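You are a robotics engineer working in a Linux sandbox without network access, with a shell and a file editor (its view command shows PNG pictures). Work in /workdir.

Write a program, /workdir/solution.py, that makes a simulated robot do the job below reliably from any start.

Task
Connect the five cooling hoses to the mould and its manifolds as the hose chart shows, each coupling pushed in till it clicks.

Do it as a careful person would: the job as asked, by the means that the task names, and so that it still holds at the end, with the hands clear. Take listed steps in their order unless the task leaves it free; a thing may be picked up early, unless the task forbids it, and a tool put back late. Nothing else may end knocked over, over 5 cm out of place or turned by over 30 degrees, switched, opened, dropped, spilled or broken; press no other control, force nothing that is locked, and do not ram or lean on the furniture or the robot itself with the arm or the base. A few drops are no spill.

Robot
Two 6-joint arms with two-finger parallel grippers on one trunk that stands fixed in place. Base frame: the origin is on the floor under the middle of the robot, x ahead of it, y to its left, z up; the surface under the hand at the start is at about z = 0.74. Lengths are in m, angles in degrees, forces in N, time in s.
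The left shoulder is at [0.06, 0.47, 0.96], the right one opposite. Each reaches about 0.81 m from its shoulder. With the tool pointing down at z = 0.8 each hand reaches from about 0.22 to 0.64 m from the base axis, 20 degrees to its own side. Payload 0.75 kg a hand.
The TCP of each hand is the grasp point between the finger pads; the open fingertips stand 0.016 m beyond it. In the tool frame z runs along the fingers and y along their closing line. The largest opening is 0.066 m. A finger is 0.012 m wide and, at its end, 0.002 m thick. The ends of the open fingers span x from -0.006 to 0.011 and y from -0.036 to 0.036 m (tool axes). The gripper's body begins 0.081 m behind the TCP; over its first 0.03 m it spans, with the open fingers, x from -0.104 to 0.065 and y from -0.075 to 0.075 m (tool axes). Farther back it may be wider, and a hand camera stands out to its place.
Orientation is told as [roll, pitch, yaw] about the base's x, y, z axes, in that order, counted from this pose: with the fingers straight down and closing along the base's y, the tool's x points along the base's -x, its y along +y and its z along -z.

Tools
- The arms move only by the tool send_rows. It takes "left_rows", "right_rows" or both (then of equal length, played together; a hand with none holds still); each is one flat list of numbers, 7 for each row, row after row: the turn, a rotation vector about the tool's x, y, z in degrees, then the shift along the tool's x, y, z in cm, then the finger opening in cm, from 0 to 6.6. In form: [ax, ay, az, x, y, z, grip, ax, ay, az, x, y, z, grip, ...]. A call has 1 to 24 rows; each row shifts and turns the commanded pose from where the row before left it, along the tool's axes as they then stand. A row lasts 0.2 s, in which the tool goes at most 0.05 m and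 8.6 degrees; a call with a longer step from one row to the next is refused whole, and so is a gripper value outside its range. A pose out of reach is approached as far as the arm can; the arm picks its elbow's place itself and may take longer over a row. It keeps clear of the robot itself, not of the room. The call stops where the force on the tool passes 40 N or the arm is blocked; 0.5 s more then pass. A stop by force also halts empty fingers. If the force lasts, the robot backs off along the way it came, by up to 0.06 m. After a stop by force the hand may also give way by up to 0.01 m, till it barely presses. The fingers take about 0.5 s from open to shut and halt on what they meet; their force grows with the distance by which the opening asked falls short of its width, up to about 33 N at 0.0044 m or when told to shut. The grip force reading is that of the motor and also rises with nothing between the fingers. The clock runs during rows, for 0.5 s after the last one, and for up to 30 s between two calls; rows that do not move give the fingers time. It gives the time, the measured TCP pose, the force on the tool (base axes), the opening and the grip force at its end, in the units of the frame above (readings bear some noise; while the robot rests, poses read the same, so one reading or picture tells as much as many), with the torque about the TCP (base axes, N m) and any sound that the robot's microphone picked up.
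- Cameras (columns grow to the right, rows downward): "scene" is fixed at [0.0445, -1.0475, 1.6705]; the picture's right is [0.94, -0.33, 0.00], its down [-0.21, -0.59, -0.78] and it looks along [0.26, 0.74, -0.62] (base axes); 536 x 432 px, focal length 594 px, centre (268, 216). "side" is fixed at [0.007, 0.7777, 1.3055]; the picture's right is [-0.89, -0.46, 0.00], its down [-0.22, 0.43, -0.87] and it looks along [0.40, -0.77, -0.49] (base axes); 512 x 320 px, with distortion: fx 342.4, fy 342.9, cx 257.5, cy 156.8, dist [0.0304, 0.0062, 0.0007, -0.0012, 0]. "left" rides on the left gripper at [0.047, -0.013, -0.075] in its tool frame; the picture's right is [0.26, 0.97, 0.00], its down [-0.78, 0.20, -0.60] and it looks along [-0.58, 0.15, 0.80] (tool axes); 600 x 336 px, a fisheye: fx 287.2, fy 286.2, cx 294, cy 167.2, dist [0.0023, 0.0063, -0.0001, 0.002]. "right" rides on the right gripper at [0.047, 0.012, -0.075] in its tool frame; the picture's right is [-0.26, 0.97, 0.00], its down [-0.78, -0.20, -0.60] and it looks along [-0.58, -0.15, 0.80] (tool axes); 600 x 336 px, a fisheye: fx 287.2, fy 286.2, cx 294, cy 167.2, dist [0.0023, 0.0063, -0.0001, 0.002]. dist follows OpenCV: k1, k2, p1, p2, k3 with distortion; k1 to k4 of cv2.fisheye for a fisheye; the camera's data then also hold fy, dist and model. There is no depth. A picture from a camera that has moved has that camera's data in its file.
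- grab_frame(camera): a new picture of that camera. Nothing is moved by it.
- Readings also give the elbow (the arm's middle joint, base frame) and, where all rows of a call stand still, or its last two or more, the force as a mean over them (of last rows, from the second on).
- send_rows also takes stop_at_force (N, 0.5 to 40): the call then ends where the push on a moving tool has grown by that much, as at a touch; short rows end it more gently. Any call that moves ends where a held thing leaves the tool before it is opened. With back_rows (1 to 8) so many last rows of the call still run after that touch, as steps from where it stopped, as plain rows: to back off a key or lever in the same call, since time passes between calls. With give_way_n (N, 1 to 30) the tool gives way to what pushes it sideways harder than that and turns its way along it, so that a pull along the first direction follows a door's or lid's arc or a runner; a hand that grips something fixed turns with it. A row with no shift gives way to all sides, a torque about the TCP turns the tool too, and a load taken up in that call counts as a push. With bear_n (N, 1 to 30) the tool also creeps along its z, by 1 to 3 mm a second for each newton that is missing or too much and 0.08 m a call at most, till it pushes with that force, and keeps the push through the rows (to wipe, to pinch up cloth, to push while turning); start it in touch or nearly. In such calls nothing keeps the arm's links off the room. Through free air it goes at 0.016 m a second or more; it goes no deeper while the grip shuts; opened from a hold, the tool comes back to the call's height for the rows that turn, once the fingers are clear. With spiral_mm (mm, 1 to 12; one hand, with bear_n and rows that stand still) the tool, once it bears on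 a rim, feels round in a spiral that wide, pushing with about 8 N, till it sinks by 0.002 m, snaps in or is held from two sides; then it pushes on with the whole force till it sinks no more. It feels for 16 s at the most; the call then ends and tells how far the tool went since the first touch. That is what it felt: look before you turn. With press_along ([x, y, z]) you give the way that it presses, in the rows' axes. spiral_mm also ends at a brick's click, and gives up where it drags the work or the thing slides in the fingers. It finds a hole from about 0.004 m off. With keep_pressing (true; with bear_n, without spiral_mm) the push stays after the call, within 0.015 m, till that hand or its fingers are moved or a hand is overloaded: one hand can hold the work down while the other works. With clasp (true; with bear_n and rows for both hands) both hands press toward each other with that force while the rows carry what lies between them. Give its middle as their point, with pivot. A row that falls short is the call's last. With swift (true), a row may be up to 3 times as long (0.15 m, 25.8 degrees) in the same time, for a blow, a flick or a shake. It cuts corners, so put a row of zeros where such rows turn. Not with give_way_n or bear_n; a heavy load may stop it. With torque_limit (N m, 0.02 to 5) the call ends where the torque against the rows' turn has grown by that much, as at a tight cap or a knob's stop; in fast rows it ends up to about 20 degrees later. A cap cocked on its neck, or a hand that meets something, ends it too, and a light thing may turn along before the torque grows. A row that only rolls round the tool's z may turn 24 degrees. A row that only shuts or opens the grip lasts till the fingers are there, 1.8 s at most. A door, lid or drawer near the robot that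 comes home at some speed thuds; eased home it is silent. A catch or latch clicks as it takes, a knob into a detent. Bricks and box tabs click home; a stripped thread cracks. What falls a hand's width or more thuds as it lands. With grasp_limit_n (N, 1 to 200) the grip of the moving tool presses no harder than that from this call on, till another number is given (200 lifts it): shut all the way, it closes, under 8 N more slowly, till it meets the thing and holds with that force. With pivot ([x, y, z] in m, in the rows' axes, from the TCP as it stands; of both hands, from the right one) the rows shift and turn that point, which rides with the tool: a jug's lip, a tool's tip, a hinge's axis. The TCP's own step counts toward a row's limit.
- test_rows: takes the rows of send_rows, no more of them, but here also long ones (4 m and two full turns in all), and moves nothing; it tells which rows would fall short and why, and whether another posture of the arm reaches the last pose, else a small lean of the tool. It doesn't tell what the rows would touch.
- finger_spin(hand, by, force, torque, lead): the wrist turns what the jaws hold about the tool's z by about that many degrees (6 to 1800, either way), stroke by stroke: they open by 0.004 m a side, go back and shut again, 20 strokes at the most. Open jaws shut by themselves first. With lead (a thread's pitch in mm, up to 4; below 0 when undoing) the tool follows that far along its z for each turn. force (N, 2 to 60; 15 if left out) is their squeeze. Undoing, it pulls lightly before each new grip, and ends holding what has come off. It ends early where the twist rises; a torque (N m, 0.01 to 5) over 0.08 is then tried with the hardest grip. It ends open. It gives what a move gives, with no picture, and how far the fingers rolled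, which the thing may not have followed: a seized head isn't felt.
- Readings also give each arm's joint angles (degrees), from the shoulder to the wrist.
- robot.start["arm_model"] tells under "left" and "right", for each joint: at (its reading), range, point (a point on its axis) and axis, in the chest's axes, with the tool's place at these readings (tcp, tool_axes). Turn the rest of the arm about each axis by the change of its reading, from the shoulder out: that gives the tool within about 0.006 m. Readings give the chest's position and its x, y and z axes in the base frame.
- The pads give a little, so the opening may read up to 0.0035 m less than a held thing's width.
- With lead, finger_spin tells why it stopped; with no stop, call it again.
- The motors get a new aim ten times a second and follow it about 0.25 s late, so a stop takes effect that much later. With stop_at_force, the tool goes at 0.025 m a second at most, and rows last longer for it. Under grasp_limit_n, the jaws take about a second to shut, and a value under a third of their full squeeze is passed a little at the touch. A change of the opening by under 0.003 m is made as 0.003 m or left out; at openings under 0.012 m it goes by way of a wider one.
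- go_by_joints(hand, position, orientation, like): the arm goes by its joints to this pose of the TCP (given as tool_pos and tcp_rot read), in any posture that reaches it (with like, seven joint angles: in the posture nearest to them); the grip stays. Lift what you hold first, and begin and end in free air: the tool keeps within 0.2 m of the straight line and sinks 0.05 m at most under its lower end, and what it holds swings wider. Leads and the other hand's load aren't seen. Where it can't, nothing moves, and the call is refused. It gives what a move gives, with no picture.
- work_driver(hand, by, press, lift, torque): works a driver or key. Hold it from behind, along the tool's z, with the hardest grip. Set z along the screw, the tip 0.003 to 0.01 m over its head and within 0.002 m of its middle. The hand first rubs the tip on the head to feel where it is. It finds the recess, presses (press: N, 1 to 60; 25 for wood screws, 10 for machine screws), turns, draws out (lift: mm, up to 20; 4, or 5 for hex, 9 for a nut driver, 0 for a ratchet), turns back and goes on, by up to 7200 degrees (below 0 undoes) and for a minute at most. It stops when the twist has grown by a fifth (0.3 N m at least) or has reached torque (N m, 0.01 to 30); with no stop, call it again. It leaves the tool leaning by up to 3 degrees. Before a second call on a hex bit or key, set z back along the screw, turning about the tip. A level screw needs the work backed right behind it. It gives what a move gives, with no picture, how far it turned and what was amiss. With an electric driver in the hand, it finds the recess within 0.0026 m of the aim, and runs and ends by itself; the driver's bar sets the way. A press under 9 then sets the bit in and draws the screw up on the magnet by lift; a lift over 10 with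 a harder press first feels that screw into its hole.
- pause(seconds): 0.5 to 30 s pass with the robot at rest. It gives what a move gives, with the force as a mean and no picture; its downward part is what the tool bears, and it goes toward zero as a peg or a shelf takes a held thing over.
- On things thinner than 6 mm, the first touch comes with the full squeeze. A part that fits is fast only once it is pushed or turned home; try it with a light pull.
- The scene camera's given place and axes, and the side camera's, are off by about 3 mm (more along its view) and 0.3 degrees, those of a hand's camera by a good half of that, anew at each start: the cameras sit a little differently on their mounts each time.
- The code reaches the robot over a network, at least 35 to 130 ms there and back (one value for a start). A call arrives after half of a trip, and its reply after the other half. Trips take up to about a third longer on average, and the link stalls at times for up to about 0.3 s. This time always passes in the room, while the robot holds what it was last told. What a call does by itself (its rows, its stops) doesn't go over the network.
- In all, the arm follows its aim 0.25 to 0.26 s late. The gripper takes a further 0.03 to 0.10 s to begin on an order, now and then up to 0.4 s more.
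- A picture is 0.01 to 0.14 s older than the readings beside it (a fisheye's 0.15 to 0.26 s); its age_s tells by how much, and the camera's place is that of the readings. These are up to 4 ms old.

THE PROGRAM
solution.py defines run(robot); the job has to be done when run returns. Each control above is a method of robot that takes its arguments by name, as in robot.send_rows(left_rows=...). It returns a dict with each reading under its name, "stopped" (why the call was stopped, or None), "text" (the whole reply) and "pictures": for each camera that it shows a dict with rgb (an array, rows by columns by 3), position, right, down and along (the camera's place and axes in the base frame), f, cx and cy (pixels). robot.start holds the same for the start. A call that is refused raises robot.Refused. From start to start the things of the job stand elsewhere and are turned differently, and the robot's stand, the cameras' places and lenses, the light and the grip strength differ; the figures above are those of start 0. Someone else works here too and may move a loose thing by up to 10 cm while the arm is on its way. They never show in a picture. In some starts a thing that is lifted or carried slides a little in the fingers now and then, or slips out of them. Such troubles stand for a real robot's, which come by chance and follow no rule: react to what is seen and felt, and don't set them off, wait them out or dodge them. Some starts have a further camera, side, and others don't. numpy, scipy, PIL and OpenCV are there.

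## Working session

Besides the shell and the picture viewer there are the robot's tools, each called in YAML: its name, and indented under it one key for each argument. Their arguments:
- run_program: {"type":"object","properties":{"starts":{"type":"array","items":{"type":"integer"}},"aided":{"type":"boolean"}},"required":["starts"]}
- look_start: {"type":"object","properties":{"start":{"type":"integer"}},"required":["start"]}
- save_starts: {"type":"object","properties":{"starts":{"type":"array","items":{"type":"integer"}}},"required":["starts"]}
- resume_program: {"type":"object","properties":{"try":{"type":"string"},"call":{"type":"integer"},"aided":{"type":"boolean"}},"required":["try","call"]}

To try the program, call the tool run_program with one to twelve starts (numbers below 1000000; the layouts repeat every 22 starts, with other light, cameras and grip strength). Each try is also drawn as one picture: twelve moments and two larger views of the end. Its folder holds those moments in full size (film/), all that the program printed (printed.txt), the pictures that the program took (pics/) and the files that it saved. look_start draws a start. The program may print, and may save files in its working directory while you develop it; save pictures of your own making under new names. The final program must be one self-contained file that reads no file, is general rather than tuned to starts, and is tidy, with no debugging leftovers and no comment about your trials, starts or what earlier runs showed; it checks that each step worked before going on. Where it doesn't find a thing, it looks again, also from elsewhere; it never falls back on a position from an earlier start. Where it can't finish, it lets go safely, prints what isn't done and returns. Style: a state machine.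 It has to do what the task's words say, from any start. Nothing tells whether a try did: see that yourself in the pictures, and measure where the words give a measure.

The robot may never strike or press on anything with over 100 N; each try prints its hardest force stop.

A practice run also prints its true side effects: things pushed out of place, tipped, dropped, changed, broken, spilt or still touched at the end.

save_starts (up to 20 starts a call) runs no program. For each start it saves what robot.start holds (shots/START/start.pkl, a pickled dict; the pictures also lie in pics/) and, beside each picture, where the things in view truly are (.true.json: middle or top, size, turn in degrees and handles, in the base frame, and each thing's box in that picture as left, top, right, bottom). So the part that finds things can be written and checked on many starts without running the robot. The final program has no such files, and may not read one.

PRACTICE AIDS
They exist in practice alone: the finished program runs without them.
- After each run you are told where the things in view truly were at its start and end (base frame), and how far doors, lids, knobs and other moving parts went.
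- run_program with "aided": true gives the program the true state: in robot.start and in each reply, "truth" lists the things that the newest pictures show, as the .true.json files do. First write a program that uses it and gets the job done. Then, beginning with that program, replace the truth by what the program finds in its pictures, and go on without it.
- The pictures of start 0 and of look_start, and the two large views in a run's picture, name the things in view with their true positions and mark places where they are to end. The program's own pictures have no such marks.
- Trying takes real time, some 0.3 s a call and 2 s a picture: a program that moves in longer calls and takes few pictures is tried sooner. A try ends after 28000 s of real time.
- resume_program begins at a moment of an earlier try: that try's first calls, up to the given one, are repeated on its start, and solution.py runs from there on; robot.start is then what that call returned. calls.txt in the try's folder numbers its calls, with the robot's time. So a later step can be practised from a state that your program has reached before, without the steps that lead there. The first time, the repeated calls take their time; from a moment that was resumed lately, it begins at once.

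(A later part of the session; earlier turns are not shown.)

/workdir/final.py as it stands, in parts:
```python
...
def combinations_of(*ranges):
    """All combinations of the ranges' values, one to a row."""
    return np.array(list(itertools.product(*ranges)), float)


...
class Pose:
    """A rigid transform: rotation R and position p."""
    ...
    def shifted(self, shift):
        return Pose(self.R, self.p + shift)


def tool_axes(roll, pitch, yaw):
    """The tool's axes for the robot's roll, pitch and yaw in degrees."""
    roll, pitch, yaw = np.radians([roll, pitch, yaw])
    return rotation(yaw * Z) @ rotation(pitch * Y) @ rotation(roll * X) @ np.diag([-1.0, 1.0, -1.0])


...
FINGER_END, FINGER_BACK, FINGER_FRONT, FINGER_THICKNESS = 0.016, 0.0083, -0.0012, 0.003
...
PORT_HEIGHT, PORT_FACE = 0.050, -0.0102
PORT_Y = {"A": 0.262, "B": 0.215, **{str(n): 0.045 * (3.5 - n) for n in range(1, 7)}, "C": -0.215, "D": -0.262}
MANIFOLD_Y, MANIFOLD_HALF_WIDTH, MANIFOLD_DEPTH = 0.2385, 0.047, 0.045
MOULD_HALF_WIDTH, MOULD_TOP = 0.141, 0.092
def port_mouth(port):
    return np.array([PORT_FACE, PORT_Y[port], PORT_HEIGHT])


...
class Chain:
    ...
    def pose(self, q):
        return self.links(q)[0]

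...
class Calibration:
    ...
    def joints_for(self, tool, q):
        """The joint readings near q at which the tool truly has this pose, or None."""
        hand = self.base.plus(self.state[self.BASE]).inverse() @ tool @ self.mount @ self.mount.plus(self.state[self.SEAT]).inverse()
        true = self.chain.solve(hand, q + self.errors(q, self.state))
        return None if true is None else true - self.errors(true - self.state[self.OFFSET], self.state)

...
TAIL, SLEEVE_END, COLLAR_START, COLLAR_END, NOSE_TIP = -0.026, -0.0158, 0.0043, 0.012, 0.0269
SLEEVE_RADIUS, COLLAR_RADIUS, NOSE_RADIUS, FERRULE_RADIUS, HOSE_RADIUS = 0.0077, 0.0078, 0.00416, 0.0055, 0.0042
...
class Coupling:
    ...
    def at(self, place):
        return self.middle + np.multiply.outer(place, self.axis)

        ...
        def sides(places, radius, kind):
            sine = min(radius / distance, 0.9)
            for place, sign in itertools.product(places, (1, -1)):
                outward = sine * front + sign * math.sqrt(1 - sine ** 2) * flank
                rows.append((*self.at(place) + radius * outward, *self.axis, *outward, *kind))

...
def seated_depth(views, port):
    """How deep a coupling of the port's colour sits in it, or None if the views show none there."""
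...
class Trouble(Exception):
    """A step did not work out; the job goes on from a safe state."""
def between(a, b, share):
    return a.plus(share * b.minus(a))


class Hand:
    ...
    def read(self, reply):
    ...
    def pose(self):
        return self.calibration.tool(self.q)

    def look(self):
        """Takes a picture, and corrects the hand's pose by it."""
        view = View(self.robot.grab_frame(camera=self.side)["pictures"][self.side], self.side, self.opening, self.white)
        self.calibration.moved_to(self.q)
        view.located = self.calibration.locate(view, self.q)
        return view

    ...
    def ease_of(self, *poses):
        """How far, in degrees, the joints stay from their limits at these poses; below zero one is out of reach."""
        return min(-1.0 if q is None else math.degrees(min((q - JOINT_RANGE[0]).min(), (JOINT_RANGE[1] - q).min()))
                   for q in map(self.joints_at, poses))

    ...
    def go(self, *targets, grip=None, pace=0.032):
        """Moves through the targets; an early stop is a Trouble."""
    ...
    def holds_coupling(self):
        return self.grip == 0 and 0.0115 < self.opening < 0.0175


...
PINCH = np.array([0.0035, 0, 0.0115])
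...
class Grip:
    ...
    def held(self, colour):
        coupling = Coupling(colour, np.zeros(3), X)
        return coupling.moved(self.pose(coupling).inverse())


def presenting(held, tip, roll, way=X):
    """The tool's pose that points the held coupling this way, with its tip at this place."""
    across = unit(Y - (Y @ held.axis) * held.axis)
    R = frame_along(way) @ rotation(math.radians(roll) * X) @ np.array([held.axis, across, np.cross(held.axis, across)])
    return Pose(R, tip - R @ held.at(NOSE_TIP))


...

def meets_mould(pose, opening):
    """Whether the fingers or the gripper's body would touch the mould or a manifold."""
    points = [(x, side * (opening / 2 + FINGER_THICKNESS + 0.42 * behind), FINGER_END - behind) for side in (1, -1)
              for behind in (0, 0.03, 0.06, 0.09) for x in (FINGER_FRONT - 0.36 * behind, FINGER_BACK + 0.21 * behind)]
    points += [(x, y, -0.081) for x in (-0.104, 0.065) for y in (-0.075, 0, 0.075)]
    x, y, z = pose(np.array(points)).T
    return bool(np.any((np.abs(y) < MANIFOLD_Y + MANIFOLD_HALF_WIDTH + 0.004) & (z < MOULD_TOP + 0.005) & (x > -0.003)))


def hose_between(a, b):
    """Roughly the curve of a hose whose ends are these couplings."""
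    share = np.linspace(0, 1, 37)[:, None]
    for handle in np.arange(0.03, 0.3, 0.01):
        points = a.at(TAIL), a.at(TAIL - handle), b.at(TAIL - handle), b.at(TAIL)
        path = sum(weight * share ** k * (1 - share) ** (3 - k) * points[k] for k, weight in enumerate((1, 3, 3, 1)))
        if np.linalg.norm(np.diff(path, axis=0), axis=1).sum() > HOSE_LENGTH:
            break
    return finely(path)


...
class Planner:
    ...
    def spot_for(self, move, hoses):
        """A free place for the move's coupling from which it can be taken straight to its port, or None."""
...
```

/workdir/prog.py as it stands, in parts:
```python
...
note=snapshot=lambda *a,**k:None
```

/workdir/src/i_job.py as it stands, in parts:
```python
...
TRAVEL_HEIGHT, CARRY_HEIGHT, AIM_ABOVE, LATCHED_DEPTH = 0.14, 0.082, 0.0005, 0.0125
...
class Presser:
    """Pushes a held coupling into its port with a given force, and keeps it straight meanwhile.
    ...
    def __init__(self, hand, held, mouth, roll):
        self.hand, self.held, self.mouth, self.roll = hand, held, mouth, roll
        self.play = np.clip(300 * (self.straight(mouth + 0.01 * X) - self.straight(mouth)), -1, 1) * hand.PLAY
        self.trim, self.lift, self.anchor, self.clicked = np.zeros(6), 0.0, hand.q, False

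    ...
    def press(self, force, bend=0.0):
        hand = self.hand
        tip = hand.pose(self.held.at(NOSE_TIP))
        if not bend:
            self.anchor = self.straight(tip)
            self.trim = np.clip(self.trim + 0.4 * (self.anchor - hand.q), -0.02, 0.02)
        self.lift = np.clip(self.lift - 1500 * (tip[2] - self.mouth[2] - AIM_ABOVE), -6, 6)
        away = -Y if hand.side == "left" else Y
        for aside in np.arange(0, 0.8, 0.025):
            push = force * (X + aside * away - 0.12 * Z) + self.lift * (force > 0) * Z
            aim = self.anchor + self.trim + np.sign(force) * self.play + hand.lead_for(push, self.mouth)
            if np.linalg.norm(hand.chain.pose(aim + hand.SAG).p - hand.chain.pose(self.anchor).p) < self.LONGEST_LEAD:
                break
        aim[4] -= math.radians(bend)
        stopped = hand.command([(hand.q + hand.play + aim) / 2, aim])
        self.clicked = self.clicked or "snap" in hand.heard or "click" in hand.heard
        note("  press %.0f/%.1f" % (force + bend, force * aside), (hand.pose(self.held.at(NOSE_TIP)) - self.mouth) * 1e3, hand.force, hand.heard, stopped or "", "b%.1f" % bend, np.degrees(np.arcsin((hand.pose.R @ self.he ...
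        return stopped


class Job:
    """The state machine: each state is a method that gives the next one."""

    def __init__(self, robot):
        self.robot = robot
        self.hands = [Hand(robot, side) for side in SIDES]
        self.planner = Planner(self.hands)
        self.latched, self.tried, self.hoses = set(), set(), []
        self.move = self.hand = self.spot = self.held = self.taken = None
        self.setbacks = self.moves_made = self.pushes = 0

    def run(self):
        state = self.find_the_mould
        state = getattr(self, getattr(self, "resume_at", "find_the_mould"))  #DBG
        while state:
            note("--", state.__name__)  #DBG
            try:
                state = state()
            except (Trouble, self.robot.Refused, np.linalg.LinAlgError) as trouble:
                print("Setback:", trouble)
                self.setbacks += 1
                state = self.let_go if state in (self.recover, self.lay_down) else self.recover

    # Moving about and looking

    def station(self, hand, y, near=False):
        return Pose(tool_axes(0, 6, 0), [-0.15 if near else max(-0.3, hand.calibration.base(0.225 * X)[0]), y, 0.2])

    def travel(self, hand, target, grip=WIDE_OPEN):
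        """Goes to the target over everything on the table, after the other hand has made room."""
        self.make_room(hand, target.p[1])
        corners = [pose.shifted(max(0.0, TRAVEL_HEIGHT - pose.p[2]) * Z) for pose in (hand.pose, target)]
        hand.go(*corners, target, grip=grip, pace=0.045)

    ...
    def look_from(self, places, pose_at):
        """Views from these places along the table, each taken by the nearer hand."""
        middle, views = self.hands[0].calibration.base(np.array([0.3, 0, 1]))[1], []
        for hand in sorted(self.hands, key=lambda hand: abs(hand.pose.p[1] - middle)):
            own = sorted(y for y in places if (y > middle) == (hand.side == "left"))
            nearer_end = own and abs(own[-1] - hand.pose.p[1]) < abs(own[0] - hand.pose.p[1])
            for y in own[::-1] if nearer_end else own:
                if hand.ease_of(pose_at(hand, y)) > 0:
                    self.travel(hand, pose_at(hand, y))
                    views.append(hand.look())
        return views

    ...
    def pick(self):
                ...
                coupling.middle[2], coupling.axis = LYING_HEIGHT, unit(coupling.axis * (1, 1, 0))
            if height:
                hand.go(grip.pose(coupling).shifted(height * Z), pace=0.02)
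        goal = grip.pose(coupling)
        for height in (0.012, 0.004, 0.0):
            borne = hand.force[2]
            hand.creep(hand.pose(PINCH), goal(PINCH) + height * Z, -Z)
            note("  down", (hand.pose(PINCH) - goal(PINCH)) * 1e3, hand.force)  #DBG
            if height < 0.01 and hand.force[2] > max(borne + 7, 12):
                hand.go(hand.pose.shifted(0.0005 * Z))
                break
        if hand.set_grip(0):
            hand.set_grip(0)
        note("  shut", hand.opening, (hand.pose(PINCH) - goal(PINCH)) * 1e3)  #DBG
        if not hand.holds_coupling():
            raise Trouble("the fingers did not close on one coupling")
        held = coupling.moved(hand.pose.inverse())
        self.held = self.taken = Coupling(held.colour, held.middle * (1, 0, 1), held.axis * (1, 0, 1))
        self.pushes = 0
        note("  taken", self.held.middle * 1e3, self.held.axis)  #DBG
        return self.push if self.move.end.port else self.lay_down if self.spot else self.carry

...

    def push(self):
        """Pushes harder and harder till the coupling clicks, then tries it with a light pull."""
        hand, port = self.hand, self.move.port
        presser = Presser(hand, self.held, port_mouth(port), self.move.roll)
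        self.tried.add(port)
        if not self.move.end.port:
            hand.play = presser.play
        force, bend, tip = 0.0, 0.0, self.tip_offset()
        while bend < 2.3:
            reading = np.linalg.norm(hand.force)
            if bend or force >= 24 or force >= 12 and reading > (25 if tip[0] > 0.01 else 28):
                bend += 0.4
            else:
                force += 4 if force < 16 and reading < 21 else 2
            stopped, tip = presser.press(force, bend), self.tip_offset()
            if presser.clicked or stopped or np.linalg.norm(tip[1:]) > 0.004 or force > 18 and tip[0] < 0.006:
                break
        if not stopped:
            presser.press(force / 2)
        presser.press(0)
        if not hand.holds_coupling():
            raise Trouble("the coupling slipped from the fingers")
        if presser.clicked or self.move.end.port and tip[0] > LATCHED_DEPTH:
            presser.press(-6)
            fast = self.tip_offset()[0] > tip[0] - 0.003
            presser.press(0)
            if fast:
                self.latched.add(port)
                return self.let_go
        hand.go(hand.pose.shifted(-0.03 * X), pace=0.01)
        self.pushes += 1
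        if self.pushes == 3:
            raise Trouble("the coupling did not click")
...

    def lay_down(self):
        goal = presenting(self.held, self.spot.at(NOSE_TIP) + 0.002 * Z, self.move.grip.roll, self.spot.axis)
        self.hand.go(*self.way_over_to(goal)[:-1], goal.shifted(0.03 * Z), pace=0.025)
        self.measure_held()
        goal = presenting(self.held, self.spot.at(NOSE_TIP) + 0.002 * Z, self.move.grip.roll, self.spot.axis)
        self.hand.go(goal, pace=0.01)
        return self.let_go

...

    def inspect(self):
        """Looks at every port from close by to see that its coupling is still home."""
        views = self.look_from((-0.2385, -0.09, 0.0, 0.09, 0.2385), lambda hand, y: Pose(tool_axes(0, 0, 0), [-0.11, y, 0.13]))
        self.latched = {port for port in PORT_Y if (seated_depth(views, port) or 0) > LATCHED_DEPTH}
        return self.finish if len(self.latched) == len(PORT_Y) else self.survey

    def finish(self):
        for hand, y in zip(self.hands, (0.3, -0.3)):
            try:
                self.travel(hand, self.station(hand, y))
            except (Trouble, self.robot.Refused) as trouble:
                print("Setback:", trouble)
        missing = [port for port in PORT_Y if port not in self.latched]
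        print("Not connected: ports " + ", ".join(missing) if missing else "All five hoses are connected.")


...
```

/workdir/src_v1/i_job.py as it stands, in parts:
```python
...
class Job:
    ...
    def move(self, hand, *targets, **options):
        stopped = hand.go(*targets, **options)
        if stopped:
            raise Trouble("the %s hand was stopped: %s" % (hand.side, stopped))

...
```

View /workdir/tmp/a.png

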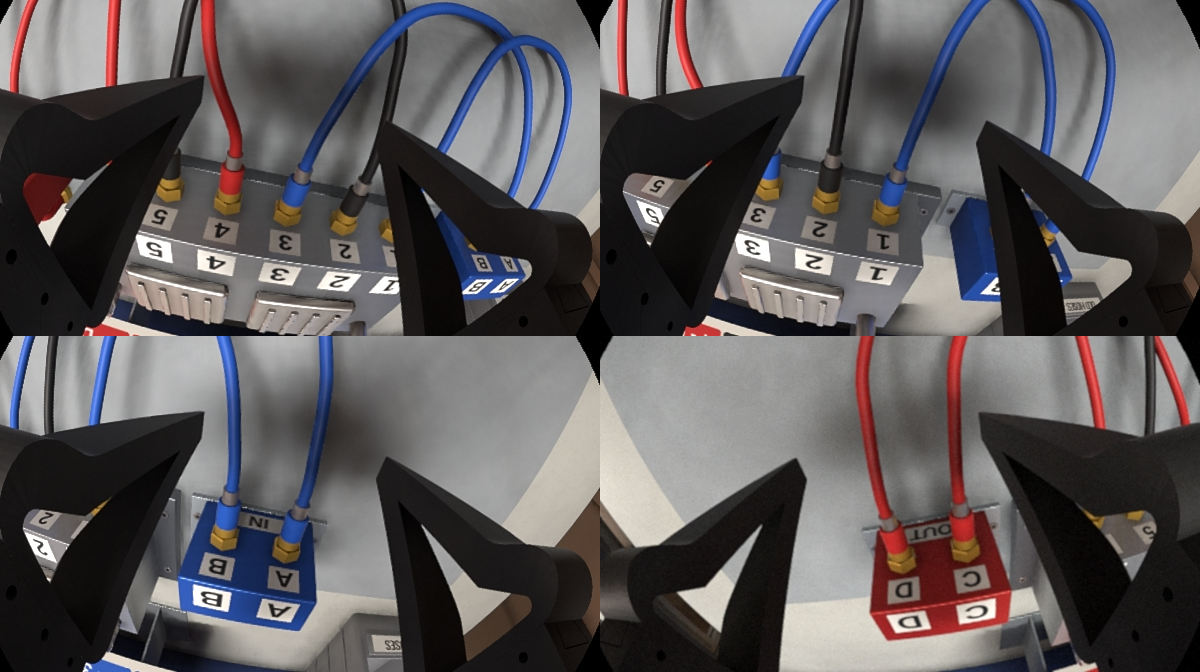

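```bash
cd /workdir && python3 - <<'E'
def sub(f,a,b):
    s=open(f).read(); assert a in s,(f,a); open(f,'w').write(s.replace(a,b))
def cut(f,a,b,new):
    s=open(f).read(); i=s.index(a); j=s.index(b,i); open(f,'w').write(s[:i]+new+s[j:])
J='src/i_job.py'
cut('src/h_plan.py','def meets_mould','def hose_between','''def meets_mould(pose, opening):
    """Whether the fingers would touch the mould or a manifold, or the gripper's body these or what sticks out of their ports."""
    fingers = [(x, side * (opening / 2 + FINGER_THICKNESS + 0.42 * behind), FINGER_END - behind) for side in (1, -1)
               for behind in np.arange(0, 0.091, 0.015) for x in (FINGER_FRONT - 0.36 * behind, FINGER_BACK + 0.21 * behind)]
    body = combinations_of(np.linspace(-0.104, 0.065, 14), np.linspace(-0.075, 0.075, 11), [-0.081])

    def within(points, front, top):
        x, y, z = pose(points).T
        return bool(np.any((np.abs(y) < MANIFOLD_Y + MANIFOLD_HALF_WIDTH + 0.004) & (z < top + 0.005) & (x > front - 0.003)))

    return within(np.r_[fingers, body], 0, MOULD_TOP) or within(body, -0.048, PORT_HEIGHT + SLEEVE_RADIUS)


''')
cut(J,'        middle, views = self.hands[0]','            nearer_end =','''        middle, views = self.hands[0].calibration.base(np.array([0.3, 0, 1]))[1], []
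        takers = {y: min((hand for hand in self.hands if hand.ease_of(pose_at(hand, y)) > 2),
                         key=lambda hand: (y > middle) != (hand.side == "left"), default=None) for y in places}
        for hand in sorted(self.hands, key=lambda hand: abs(hand.pose.p[1] - middle)):
            own = sorted(y for y in places if takers[y] is hand)
''')
sub(J,'''                if hand.ease_of(pose_at(hand, y)) > 0:
                    self.travel(hand, pose_at(hand, y))
                    views.append(hand.look())
''','''                self.travel(hand, pose_at(hand, y))
                views.append(hand.look())
''')
sub(J,"each taken by the nearer hand.","each taken by the nearer hand that reaches it.")
cut(J,'    def inspect(self):','    def finish','''    def inspect(self):
        """Looks at every port from close by to see that its coupling is still home; at a doubtful one from two more sides."""
        def close_by(hand, y):
            return Pose(tool_axes(0, -5, 0), [-0.12, y, 0.13])

        def doubtful():
            return {port for port in PORT_Y if (seated_depth(views, port) or 0) < (0.009 if port in self.pushed_again else LATCHED_DEPTH)}

        views = self.look_from((-0.2385, -0.09, 0.0, 0.09, 0.2385), close_by)
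        views += self.look_from({PORT_Y[port] + aside for port in doubtful() for aside in (-0.02, 0.02)}, close_by)
        self.latched -= doubtful()
        return self.finish if len(self.latched) == len(PORT_Y) else self.survey

''')
sub(J,"self.latched, self.tried, self.hoses = set(), set(), []","self.latched, self.tried, self.pushed_again, self.hoses = set(), set(), set(), []")
cut(J,'        self.play = np.clip(300','        self.lift = np.clip','''        self.first, self.strictness = hand.pose, 0.0
        self.play = np.clip(300 * (self.posture(mouth + 0.01 * X) - self.posture(mouth)), -1, 1) * hand.PLAY
        self.trim, self.lift, self.anchor, self.clicked = np.zeros(6), 0.0, hand.q, False

    def tip(self):
        """Where the coupling's tip is, from the port's mouth."""
        return self.hand.pose(self.held.at(NOSE_TIP)) - self.mouth

    def posture(self, tip):
        """The joint angles that hold the tip at this place; from press to press the coupling is set straighter."""
        R = between(self.first, presenting(self.held, tip, self.roll), self.strictness).R
        q = self.hand.calibration.joints_for(Pose(R, tip - R @ self.held.at(NOSE_TIP)), self.hand.q)
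        return self.hand.q if q is None else q

    def press(self, force, bend=0.0):
        hand = self.hand
        if not bend:
            self.anchor = self.posture(self.mouth + self.tip())
            self.trim = np.clip(self.trim + 0.4 * (self.anchor - hand.q), -0.02, 0.02)
            self.strictness = min(1.0, self.strictness + 0.25)
''')
sub(J,"1500 * (tip[2] - self.mouth[2] - AIM_ABOVE)","1500 * (self.tip()[2] - AIM_ABOVE)")
sub(J,'''        return stopped


class Job:''','''        return stopped

    def push_home(self):
        """Pushes harder and harder till the coupling clicks, jams or takes all the force there is; then eases off."""
        force = bend = 0.0
        while not self.clicked:
            reading = np.linalg.norm(self.hand.force)
            if force < 12 or force < 26 and reading < (25 if self.tip()[0] > 0.01 else 28):
                force += 4 if force < 16 and reading < 21 else 2
            elif bend < 2.3:
                bend += 0.4
            elif force < 26 and reading < 33:
                force += 1
            else:
                break
            if self.press(force, bend):
                force = 0
                break
            if np.linalg.norm(self.tip()[1:]) > 0.004 or force > 18 and self.tip()[0] < 0.006:
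                break
        if force:
            self.press(force / 2)
        self.press(0)

    def stays_in(self, *pulls):
        """Pulls with these forces till the coupling gives way; tells whether it did not."""
        depth = self.tip()[0]
        for pull in pulls:
            if self.tip()[0] > 0.004:
                self.press(-pull)
        self.press(0)
        return self.tip()[0] > max(depth - 0.003, 0.004)


class Job:''')
cut(J,'    def push(self):','    def lay_down','''    def push(self):
        """Pushes the coupling in till it clicks and tries it with a light pull. With no click, it is drawn out for a new try."""
        hand, port, seated = self.hand, self.move.port, self.move.end.port and not self.pushes
        presser = Presser(hand, self.held, port_mouth(port), self.move.roll)
        self.tried.add(port)
        self.pushes += 1
        if not seated:
            hand.play = presser.play
        presser.push_home()
        if not hand.holds_coupling():
            raise Trouble("the coupling slipped from the fingers")
        if presser.stays_in(*((6,) if presser.clicked else (6, 10, 14, 18))):
            if presser.clicked or seated and presser.tip()[0] > LATCHED_DEPTH:
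                self.latched.add(port)
                self.pushed_again |= {port} if seated else set()
                return self.let_go
            self.held = None
            raise Trouble("the coupling sticks in its port, but no click was heard")
        hand.go(hand.pose.shifted(-0.025 * X), pace=0.01)
        if self.pushes == 3:
            raise Trouble("the coupling did not click")
        self.taken = self.held
        return self.aim

''')
sub(J,'''            if height < 0.01 and hand.force[2] > max(borne + 7, 12):
                hand.go(hand.pose.shifted(0.0005 * Z))
                break
''','''            if height < 0.01 and hand.force[2] > max(borne + 6, 10):
                hand.go(hand.pose.shifted(0.0005 * Z))
                break
        short = (hand.pose(PINCH) - goal(PINCH))[2]
        if short > 0.009:
            raise Trouble("something keeps the fingers from the coupling")
''')
sub(J,'''        self.pushes = 0
        note("  taken"''','''        self.pushes = 0
        if short > 0.0045 and not self.move.end.port:
            self.spot = self.planner.spot_for(self.move, self.hoses)
        note("  taken"''')
sub(J,'''        return self.push if self.move.end.port else self.lay_down if self.spot else self.carry''','''        return self.push if self.move.end.port else self.lay_down if self.spot else self.carry''')
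E
python3 build.py; python3 -m pyflakes final.py 2>&1 | head; grep -h "   \(blue\|red\) " runs/019*/notes.txt | awk '$3<12' | head -20; cat t5.py; time python3 t5.py 0 1 2 3 4 5 6 7 8 9 10 11 12 13 14 15 16 17 18 19 20 21 | cut -c1-220
```

```text
python3.13: No module named pyflakes
[147]    blue 6.5 ['28.0', '28.5']
[201]    blue 5.4 ['27.8', '28.4']
# offline planner on the true layouts
import harness,time,sys
from lay import *
import prog
prog.note=lambda *a:print('   ',*a)
class R: pass
def job_for(s):
    d=load(s); r=R(); r.start=d; job=Job(r); p=np.mean([x[0] for x in mould(s)],0); p=np.array([0.48 if p[0]<0.5 else 0.535,round(p[1]/0.05)*0.05,.74])
    for h in job.hands:
        v=View(d['pictures'][h.side],h.side,.066); h.calibration=Calibration(h.chain,Pose(np.eye(3),p),h.reported.inverse()@v.reported,0.015)
    T=[t for t in truth(s) if 'hose' in t['name'] and 'bin' not in t['name'] or 'coupling' in t['name']]
    for i,t in enumerate(T):
        if t['name'].endswith('hose') and i+2<len(T) and 'coupling' in T[i+1]['name'] and 'coupling' in T[i+2]['name']:
            ends=[Coupling(t['name'].split()[0],np.array(c['centre'])-p,rotation(np.radians(c['yaw']+90)*Z)@X) for c in T[i+1:i+3]]
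            h=Hose.__new__(Hose); h.ends=tuple(ends); h.colour=ends[0].colour; h.path=hose_between(*ends)[::3]; job.hoses.append(h)
    return job
if __name__=='__main__':
  for s in map(int,sys.argv[1:]):
    job=job_for(s); t=time.time(); print(s,len(job.hoses)); prog.note=lambda *a:None
    out=[]
    while True:
        M=job.planner.moves(job.hoses,job.latched)
        if not M: break
        m=M[0]; spot=job.planner.spot_for(m,job.hoses) if m.roll is None else None
        out.append('%s%s l%d%s %.1f'%(m.hand.side[0],m.port,m.grip.lean,'' if m.roll==0 else ' r%s'%m.roll,m.cost)+(' SPOT %s'%(spot and spot.middle[:2]) if m.roll is None else ''))
        if m.roll is None and not spot or len(out)>14: break
        c=spot or coupling_in(m.port,m.end.colour); m.end.middle,m.end.axis,m.end.port=c.middle,c.axis,c.port
        if c.port: job.latched.add(c.port)
        mate=m.hose.mate_of(m.end); gap=m.end.at(TAIL)-mate.at(TAIL); dd=np.linalg.norm(gap)
        if dd>0.28 and not mate.port: mate.middle[:2]+=gap[:2]/dd*(dd-0.28)
        m.hose.path=hose_between(*m.hose.ends)[::3]
    print('  ',' | '.join(out),'  %.0fs'%(time.time()-t))
0 5
   rC l17 0.1 | l2 l25 0.5 | lB l17 0.1 | r5 l25 0.4 | l1 l17 0.4 | lA l17 0.2 | r4 l25 r8 0.9 | r6 l17 0.4 | rD l9 0.3 | l3 l17 r-8 1.2   12s
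1 5
   rD l17 0.1 | l1 l25 0.1 | l3 l9 r-8 0.8 | lB l9 0.4 | lA l17 0.9 | l2 l17 0.3 | r4 l0 rNone 2.4 SPOT [-0.1 -0.3] | r4 l17 r24 1.8 | rC l17 0.2 | r6 l25 2.8 | r5 l25 r8 3.7   21s
2 5
   rC l25 0.1 | l2 l17 0.1 | l3 l9 0.4 | lB l9 0.3 | l5 l25 0.5 | l4 l25 0.3 | r6 l9 r8 1.2 | rD l9 0.3 | l1 l0 rNone 2.4 SPOT [-0.1  0.4] | l1 l9 0.4 | lA l9 0.4   17s
3 5
   rC l25 0.1 | l2 l25 0.1 | lB l9 0.3 | l1 l17 0.1 | r6 l25 0.4 | rD l17 0.1 | l3 l17 0.7 | lA l9 0.3 | r5 l25 r8 1.2 | l4 l25 1.1   12s
4 5
   rC l25 0.1 | lB l17 0.2 | l2 l25 0.2 | l1 l17 0.2 | lA l9 0.3 | l3 l25 0.5 | l4 l31 1.0 | r5 l25 r8 1.1 | r6 l25 0.4 | rD l17 0.2   12s
5 5
   lB l25 0.1 | rC l9 0.3 | r4 l25 0.3 | r6 l9 0.3 | rD l9 0.3 | l1 l25 0.4 | lA l9 0.3 | r3 l25 0.8 | r5 l9 2.4 | l2 l25 r-8 1.1   11s
6 5
   rC l25 0.1 | lB l17 0.2 | l2 l17 0.1 | l3 l25 0.5 | l1 l25 0.5 | lA l9 0.3 | l5 l25 r-16 1.4 | r4 l25 r16 1.8 | r6 l0 rNone 2.5 SPOT [-0.1 -0.3] | r6 l17 0.6 | rD l17 0.1   18s
7 5
   l3 l25 0.1 | rC l25 0.1 | l2 l17 0.1 | lB l9 0.3 | l1 l17 0.2 | lA l9 0.3 | l5 l25 0.8 | l4 l25 0.5 | r6 l17 r16 1.4 | rD l17 0.2   13s
8 5
   rC l25 0.1 | l4 l25 0.3 | lB l9 0.3 | l3 l17 0.1 | r6 l25 r8 1.0 | rD l25 0.1 | l5 l17 r-8 1.4 | l2 l17 0.2 | l1 l17 0.1 | lA l9 0.4   16s
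9 5
   l2 l25 0.1 | rC l25 0.1 | lB l9 0.3 | l3 l17 0.5 | l1 l9 0.3 | lA l9 0.3 | r5 l25 r8 1.1 | r4 l25 r16 2.0 | r6 l17 0.6 | rD l17 0.2   17s
10 5
   rC l17 0.1 | l2 l17 0.1 | lB l9 0.3 | l3 l17 0.5 | l1 l25 0.3 | lA l9 0.3 | l5 l25 r-16 1.5 | r4 l25 r16 1.5 | r6 l17 0.7 | rD l17 0.1   13s
11 5
   rC l25 0.1 | l2 l17 0.1 | l3 l25 0.1 | l5 l25 0.8 | l4 l25 0.4 | lB l9 1.3 | l1 l17 0.1 | lA l9 0.3 | r6 l17 r16 1.4 | rD l17 0.2   16s
12 5
   rC l17 0.2 | l2 l25 0.1 | l3 l25 0.5 | lB l17 0.2 | l1 l9 0.4 | lA l9 0.5 | r5 l25 r8 1.0 | r6 l9 r8 0.9 | r4 l25 r16 1.5 | rD l17 0.3   12s
13 5
   l2 l25 0.1 | l3 l17 0.6 | lB l9 0.3 | l1 l9 0.3 | lA l9 0.3 | r6 l25 0.5 | rD l17 0.1 | r5 l25 r8 1.0 | rC l25 0.3 | r4 l25 r16 1.7   14s
14 5
   l2 l25 0.1 | rD l17 0.1 | lB l17 0.2 | l3 l25 0.5 | l1 l9 0.3 | lA l9 0.3 | r5 l25 r8 1.1 | r6 l25 0.4 | rC l25 0.1 | r4 l25 r16 3.9   12s
15 5
   l2 l25 0.1 | rD l17 0.2 | rC l25 0.1 | lB l17 0.2 | lA l9 0.3 | r5 l25 r8 1.2 | l1 l25 0.1 | l4 l25 1.0 | r6 l9 r8 1.8 | l3 l25 2.7   13s
16 5
   rC l25 0.1 | l3 l25 0.3 | l1 l25 0.1 | l4 l31 1.0 | r6 l17 0.7 | rD l9 0.3 | lA l9 0.5 | lB l17 0.4 | l5 l17 r-24 2.1 | l2 l17 0.3   13s
17 5
   l2 l25 0.3 | r6 l25 0.4 | l3 l17 0.7 | lB l9 0.3 | l1 l9 0.3 | lA l9 0.3 | r5 l25 r8 1.0 | rD l17 0.1 | rC l17 0.2 | r4 l17 r24 4.0   12s
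18 5
   l2 l17 0.1 | l3 l17 0.3 | lB l9 0.3 | l1 l9 0.3 | lA l9 0.3 | r6 l25 r8 1.0 | rD l25 0.1 | l4 l25 0.3 | rC l25 0.3 | l5 l31 1.3   12s
19 5
   l2 l25 0.1 | lB l17 0.2 | rD l17 0.1 | r6 l25 0.4 | r5 l31 1.1 | l4 l25 0.9 | l3 l25 0.3 | l1 l9 0.4 | lA l9 0.3 | rC l25 2.4   11s
20 5
   r5 l25 0.1 | lB l25 0.1 | rC l9 0.3 | r4 l25 0.3 | r6 l25 0.3 | rD l9 0.5 | l1 l25 0.4 | lA l17 0.2 | r3 l25 1.0 | l2 l25 r-8 1.2   11s
21 5
   r5 l25 0.1 | lB l17 0.1 | rC l9 0.3 | r4 l25 0.3 | r6 l9 0.3 | rD l9 0.3 | l2 l31 1.0 | l3 l25 r-16 1.5 | l1 l17 0.6 | lA l17 0.2   12s
real	5m25.875s
user	5m23.538s
sys	0m2.347s
```

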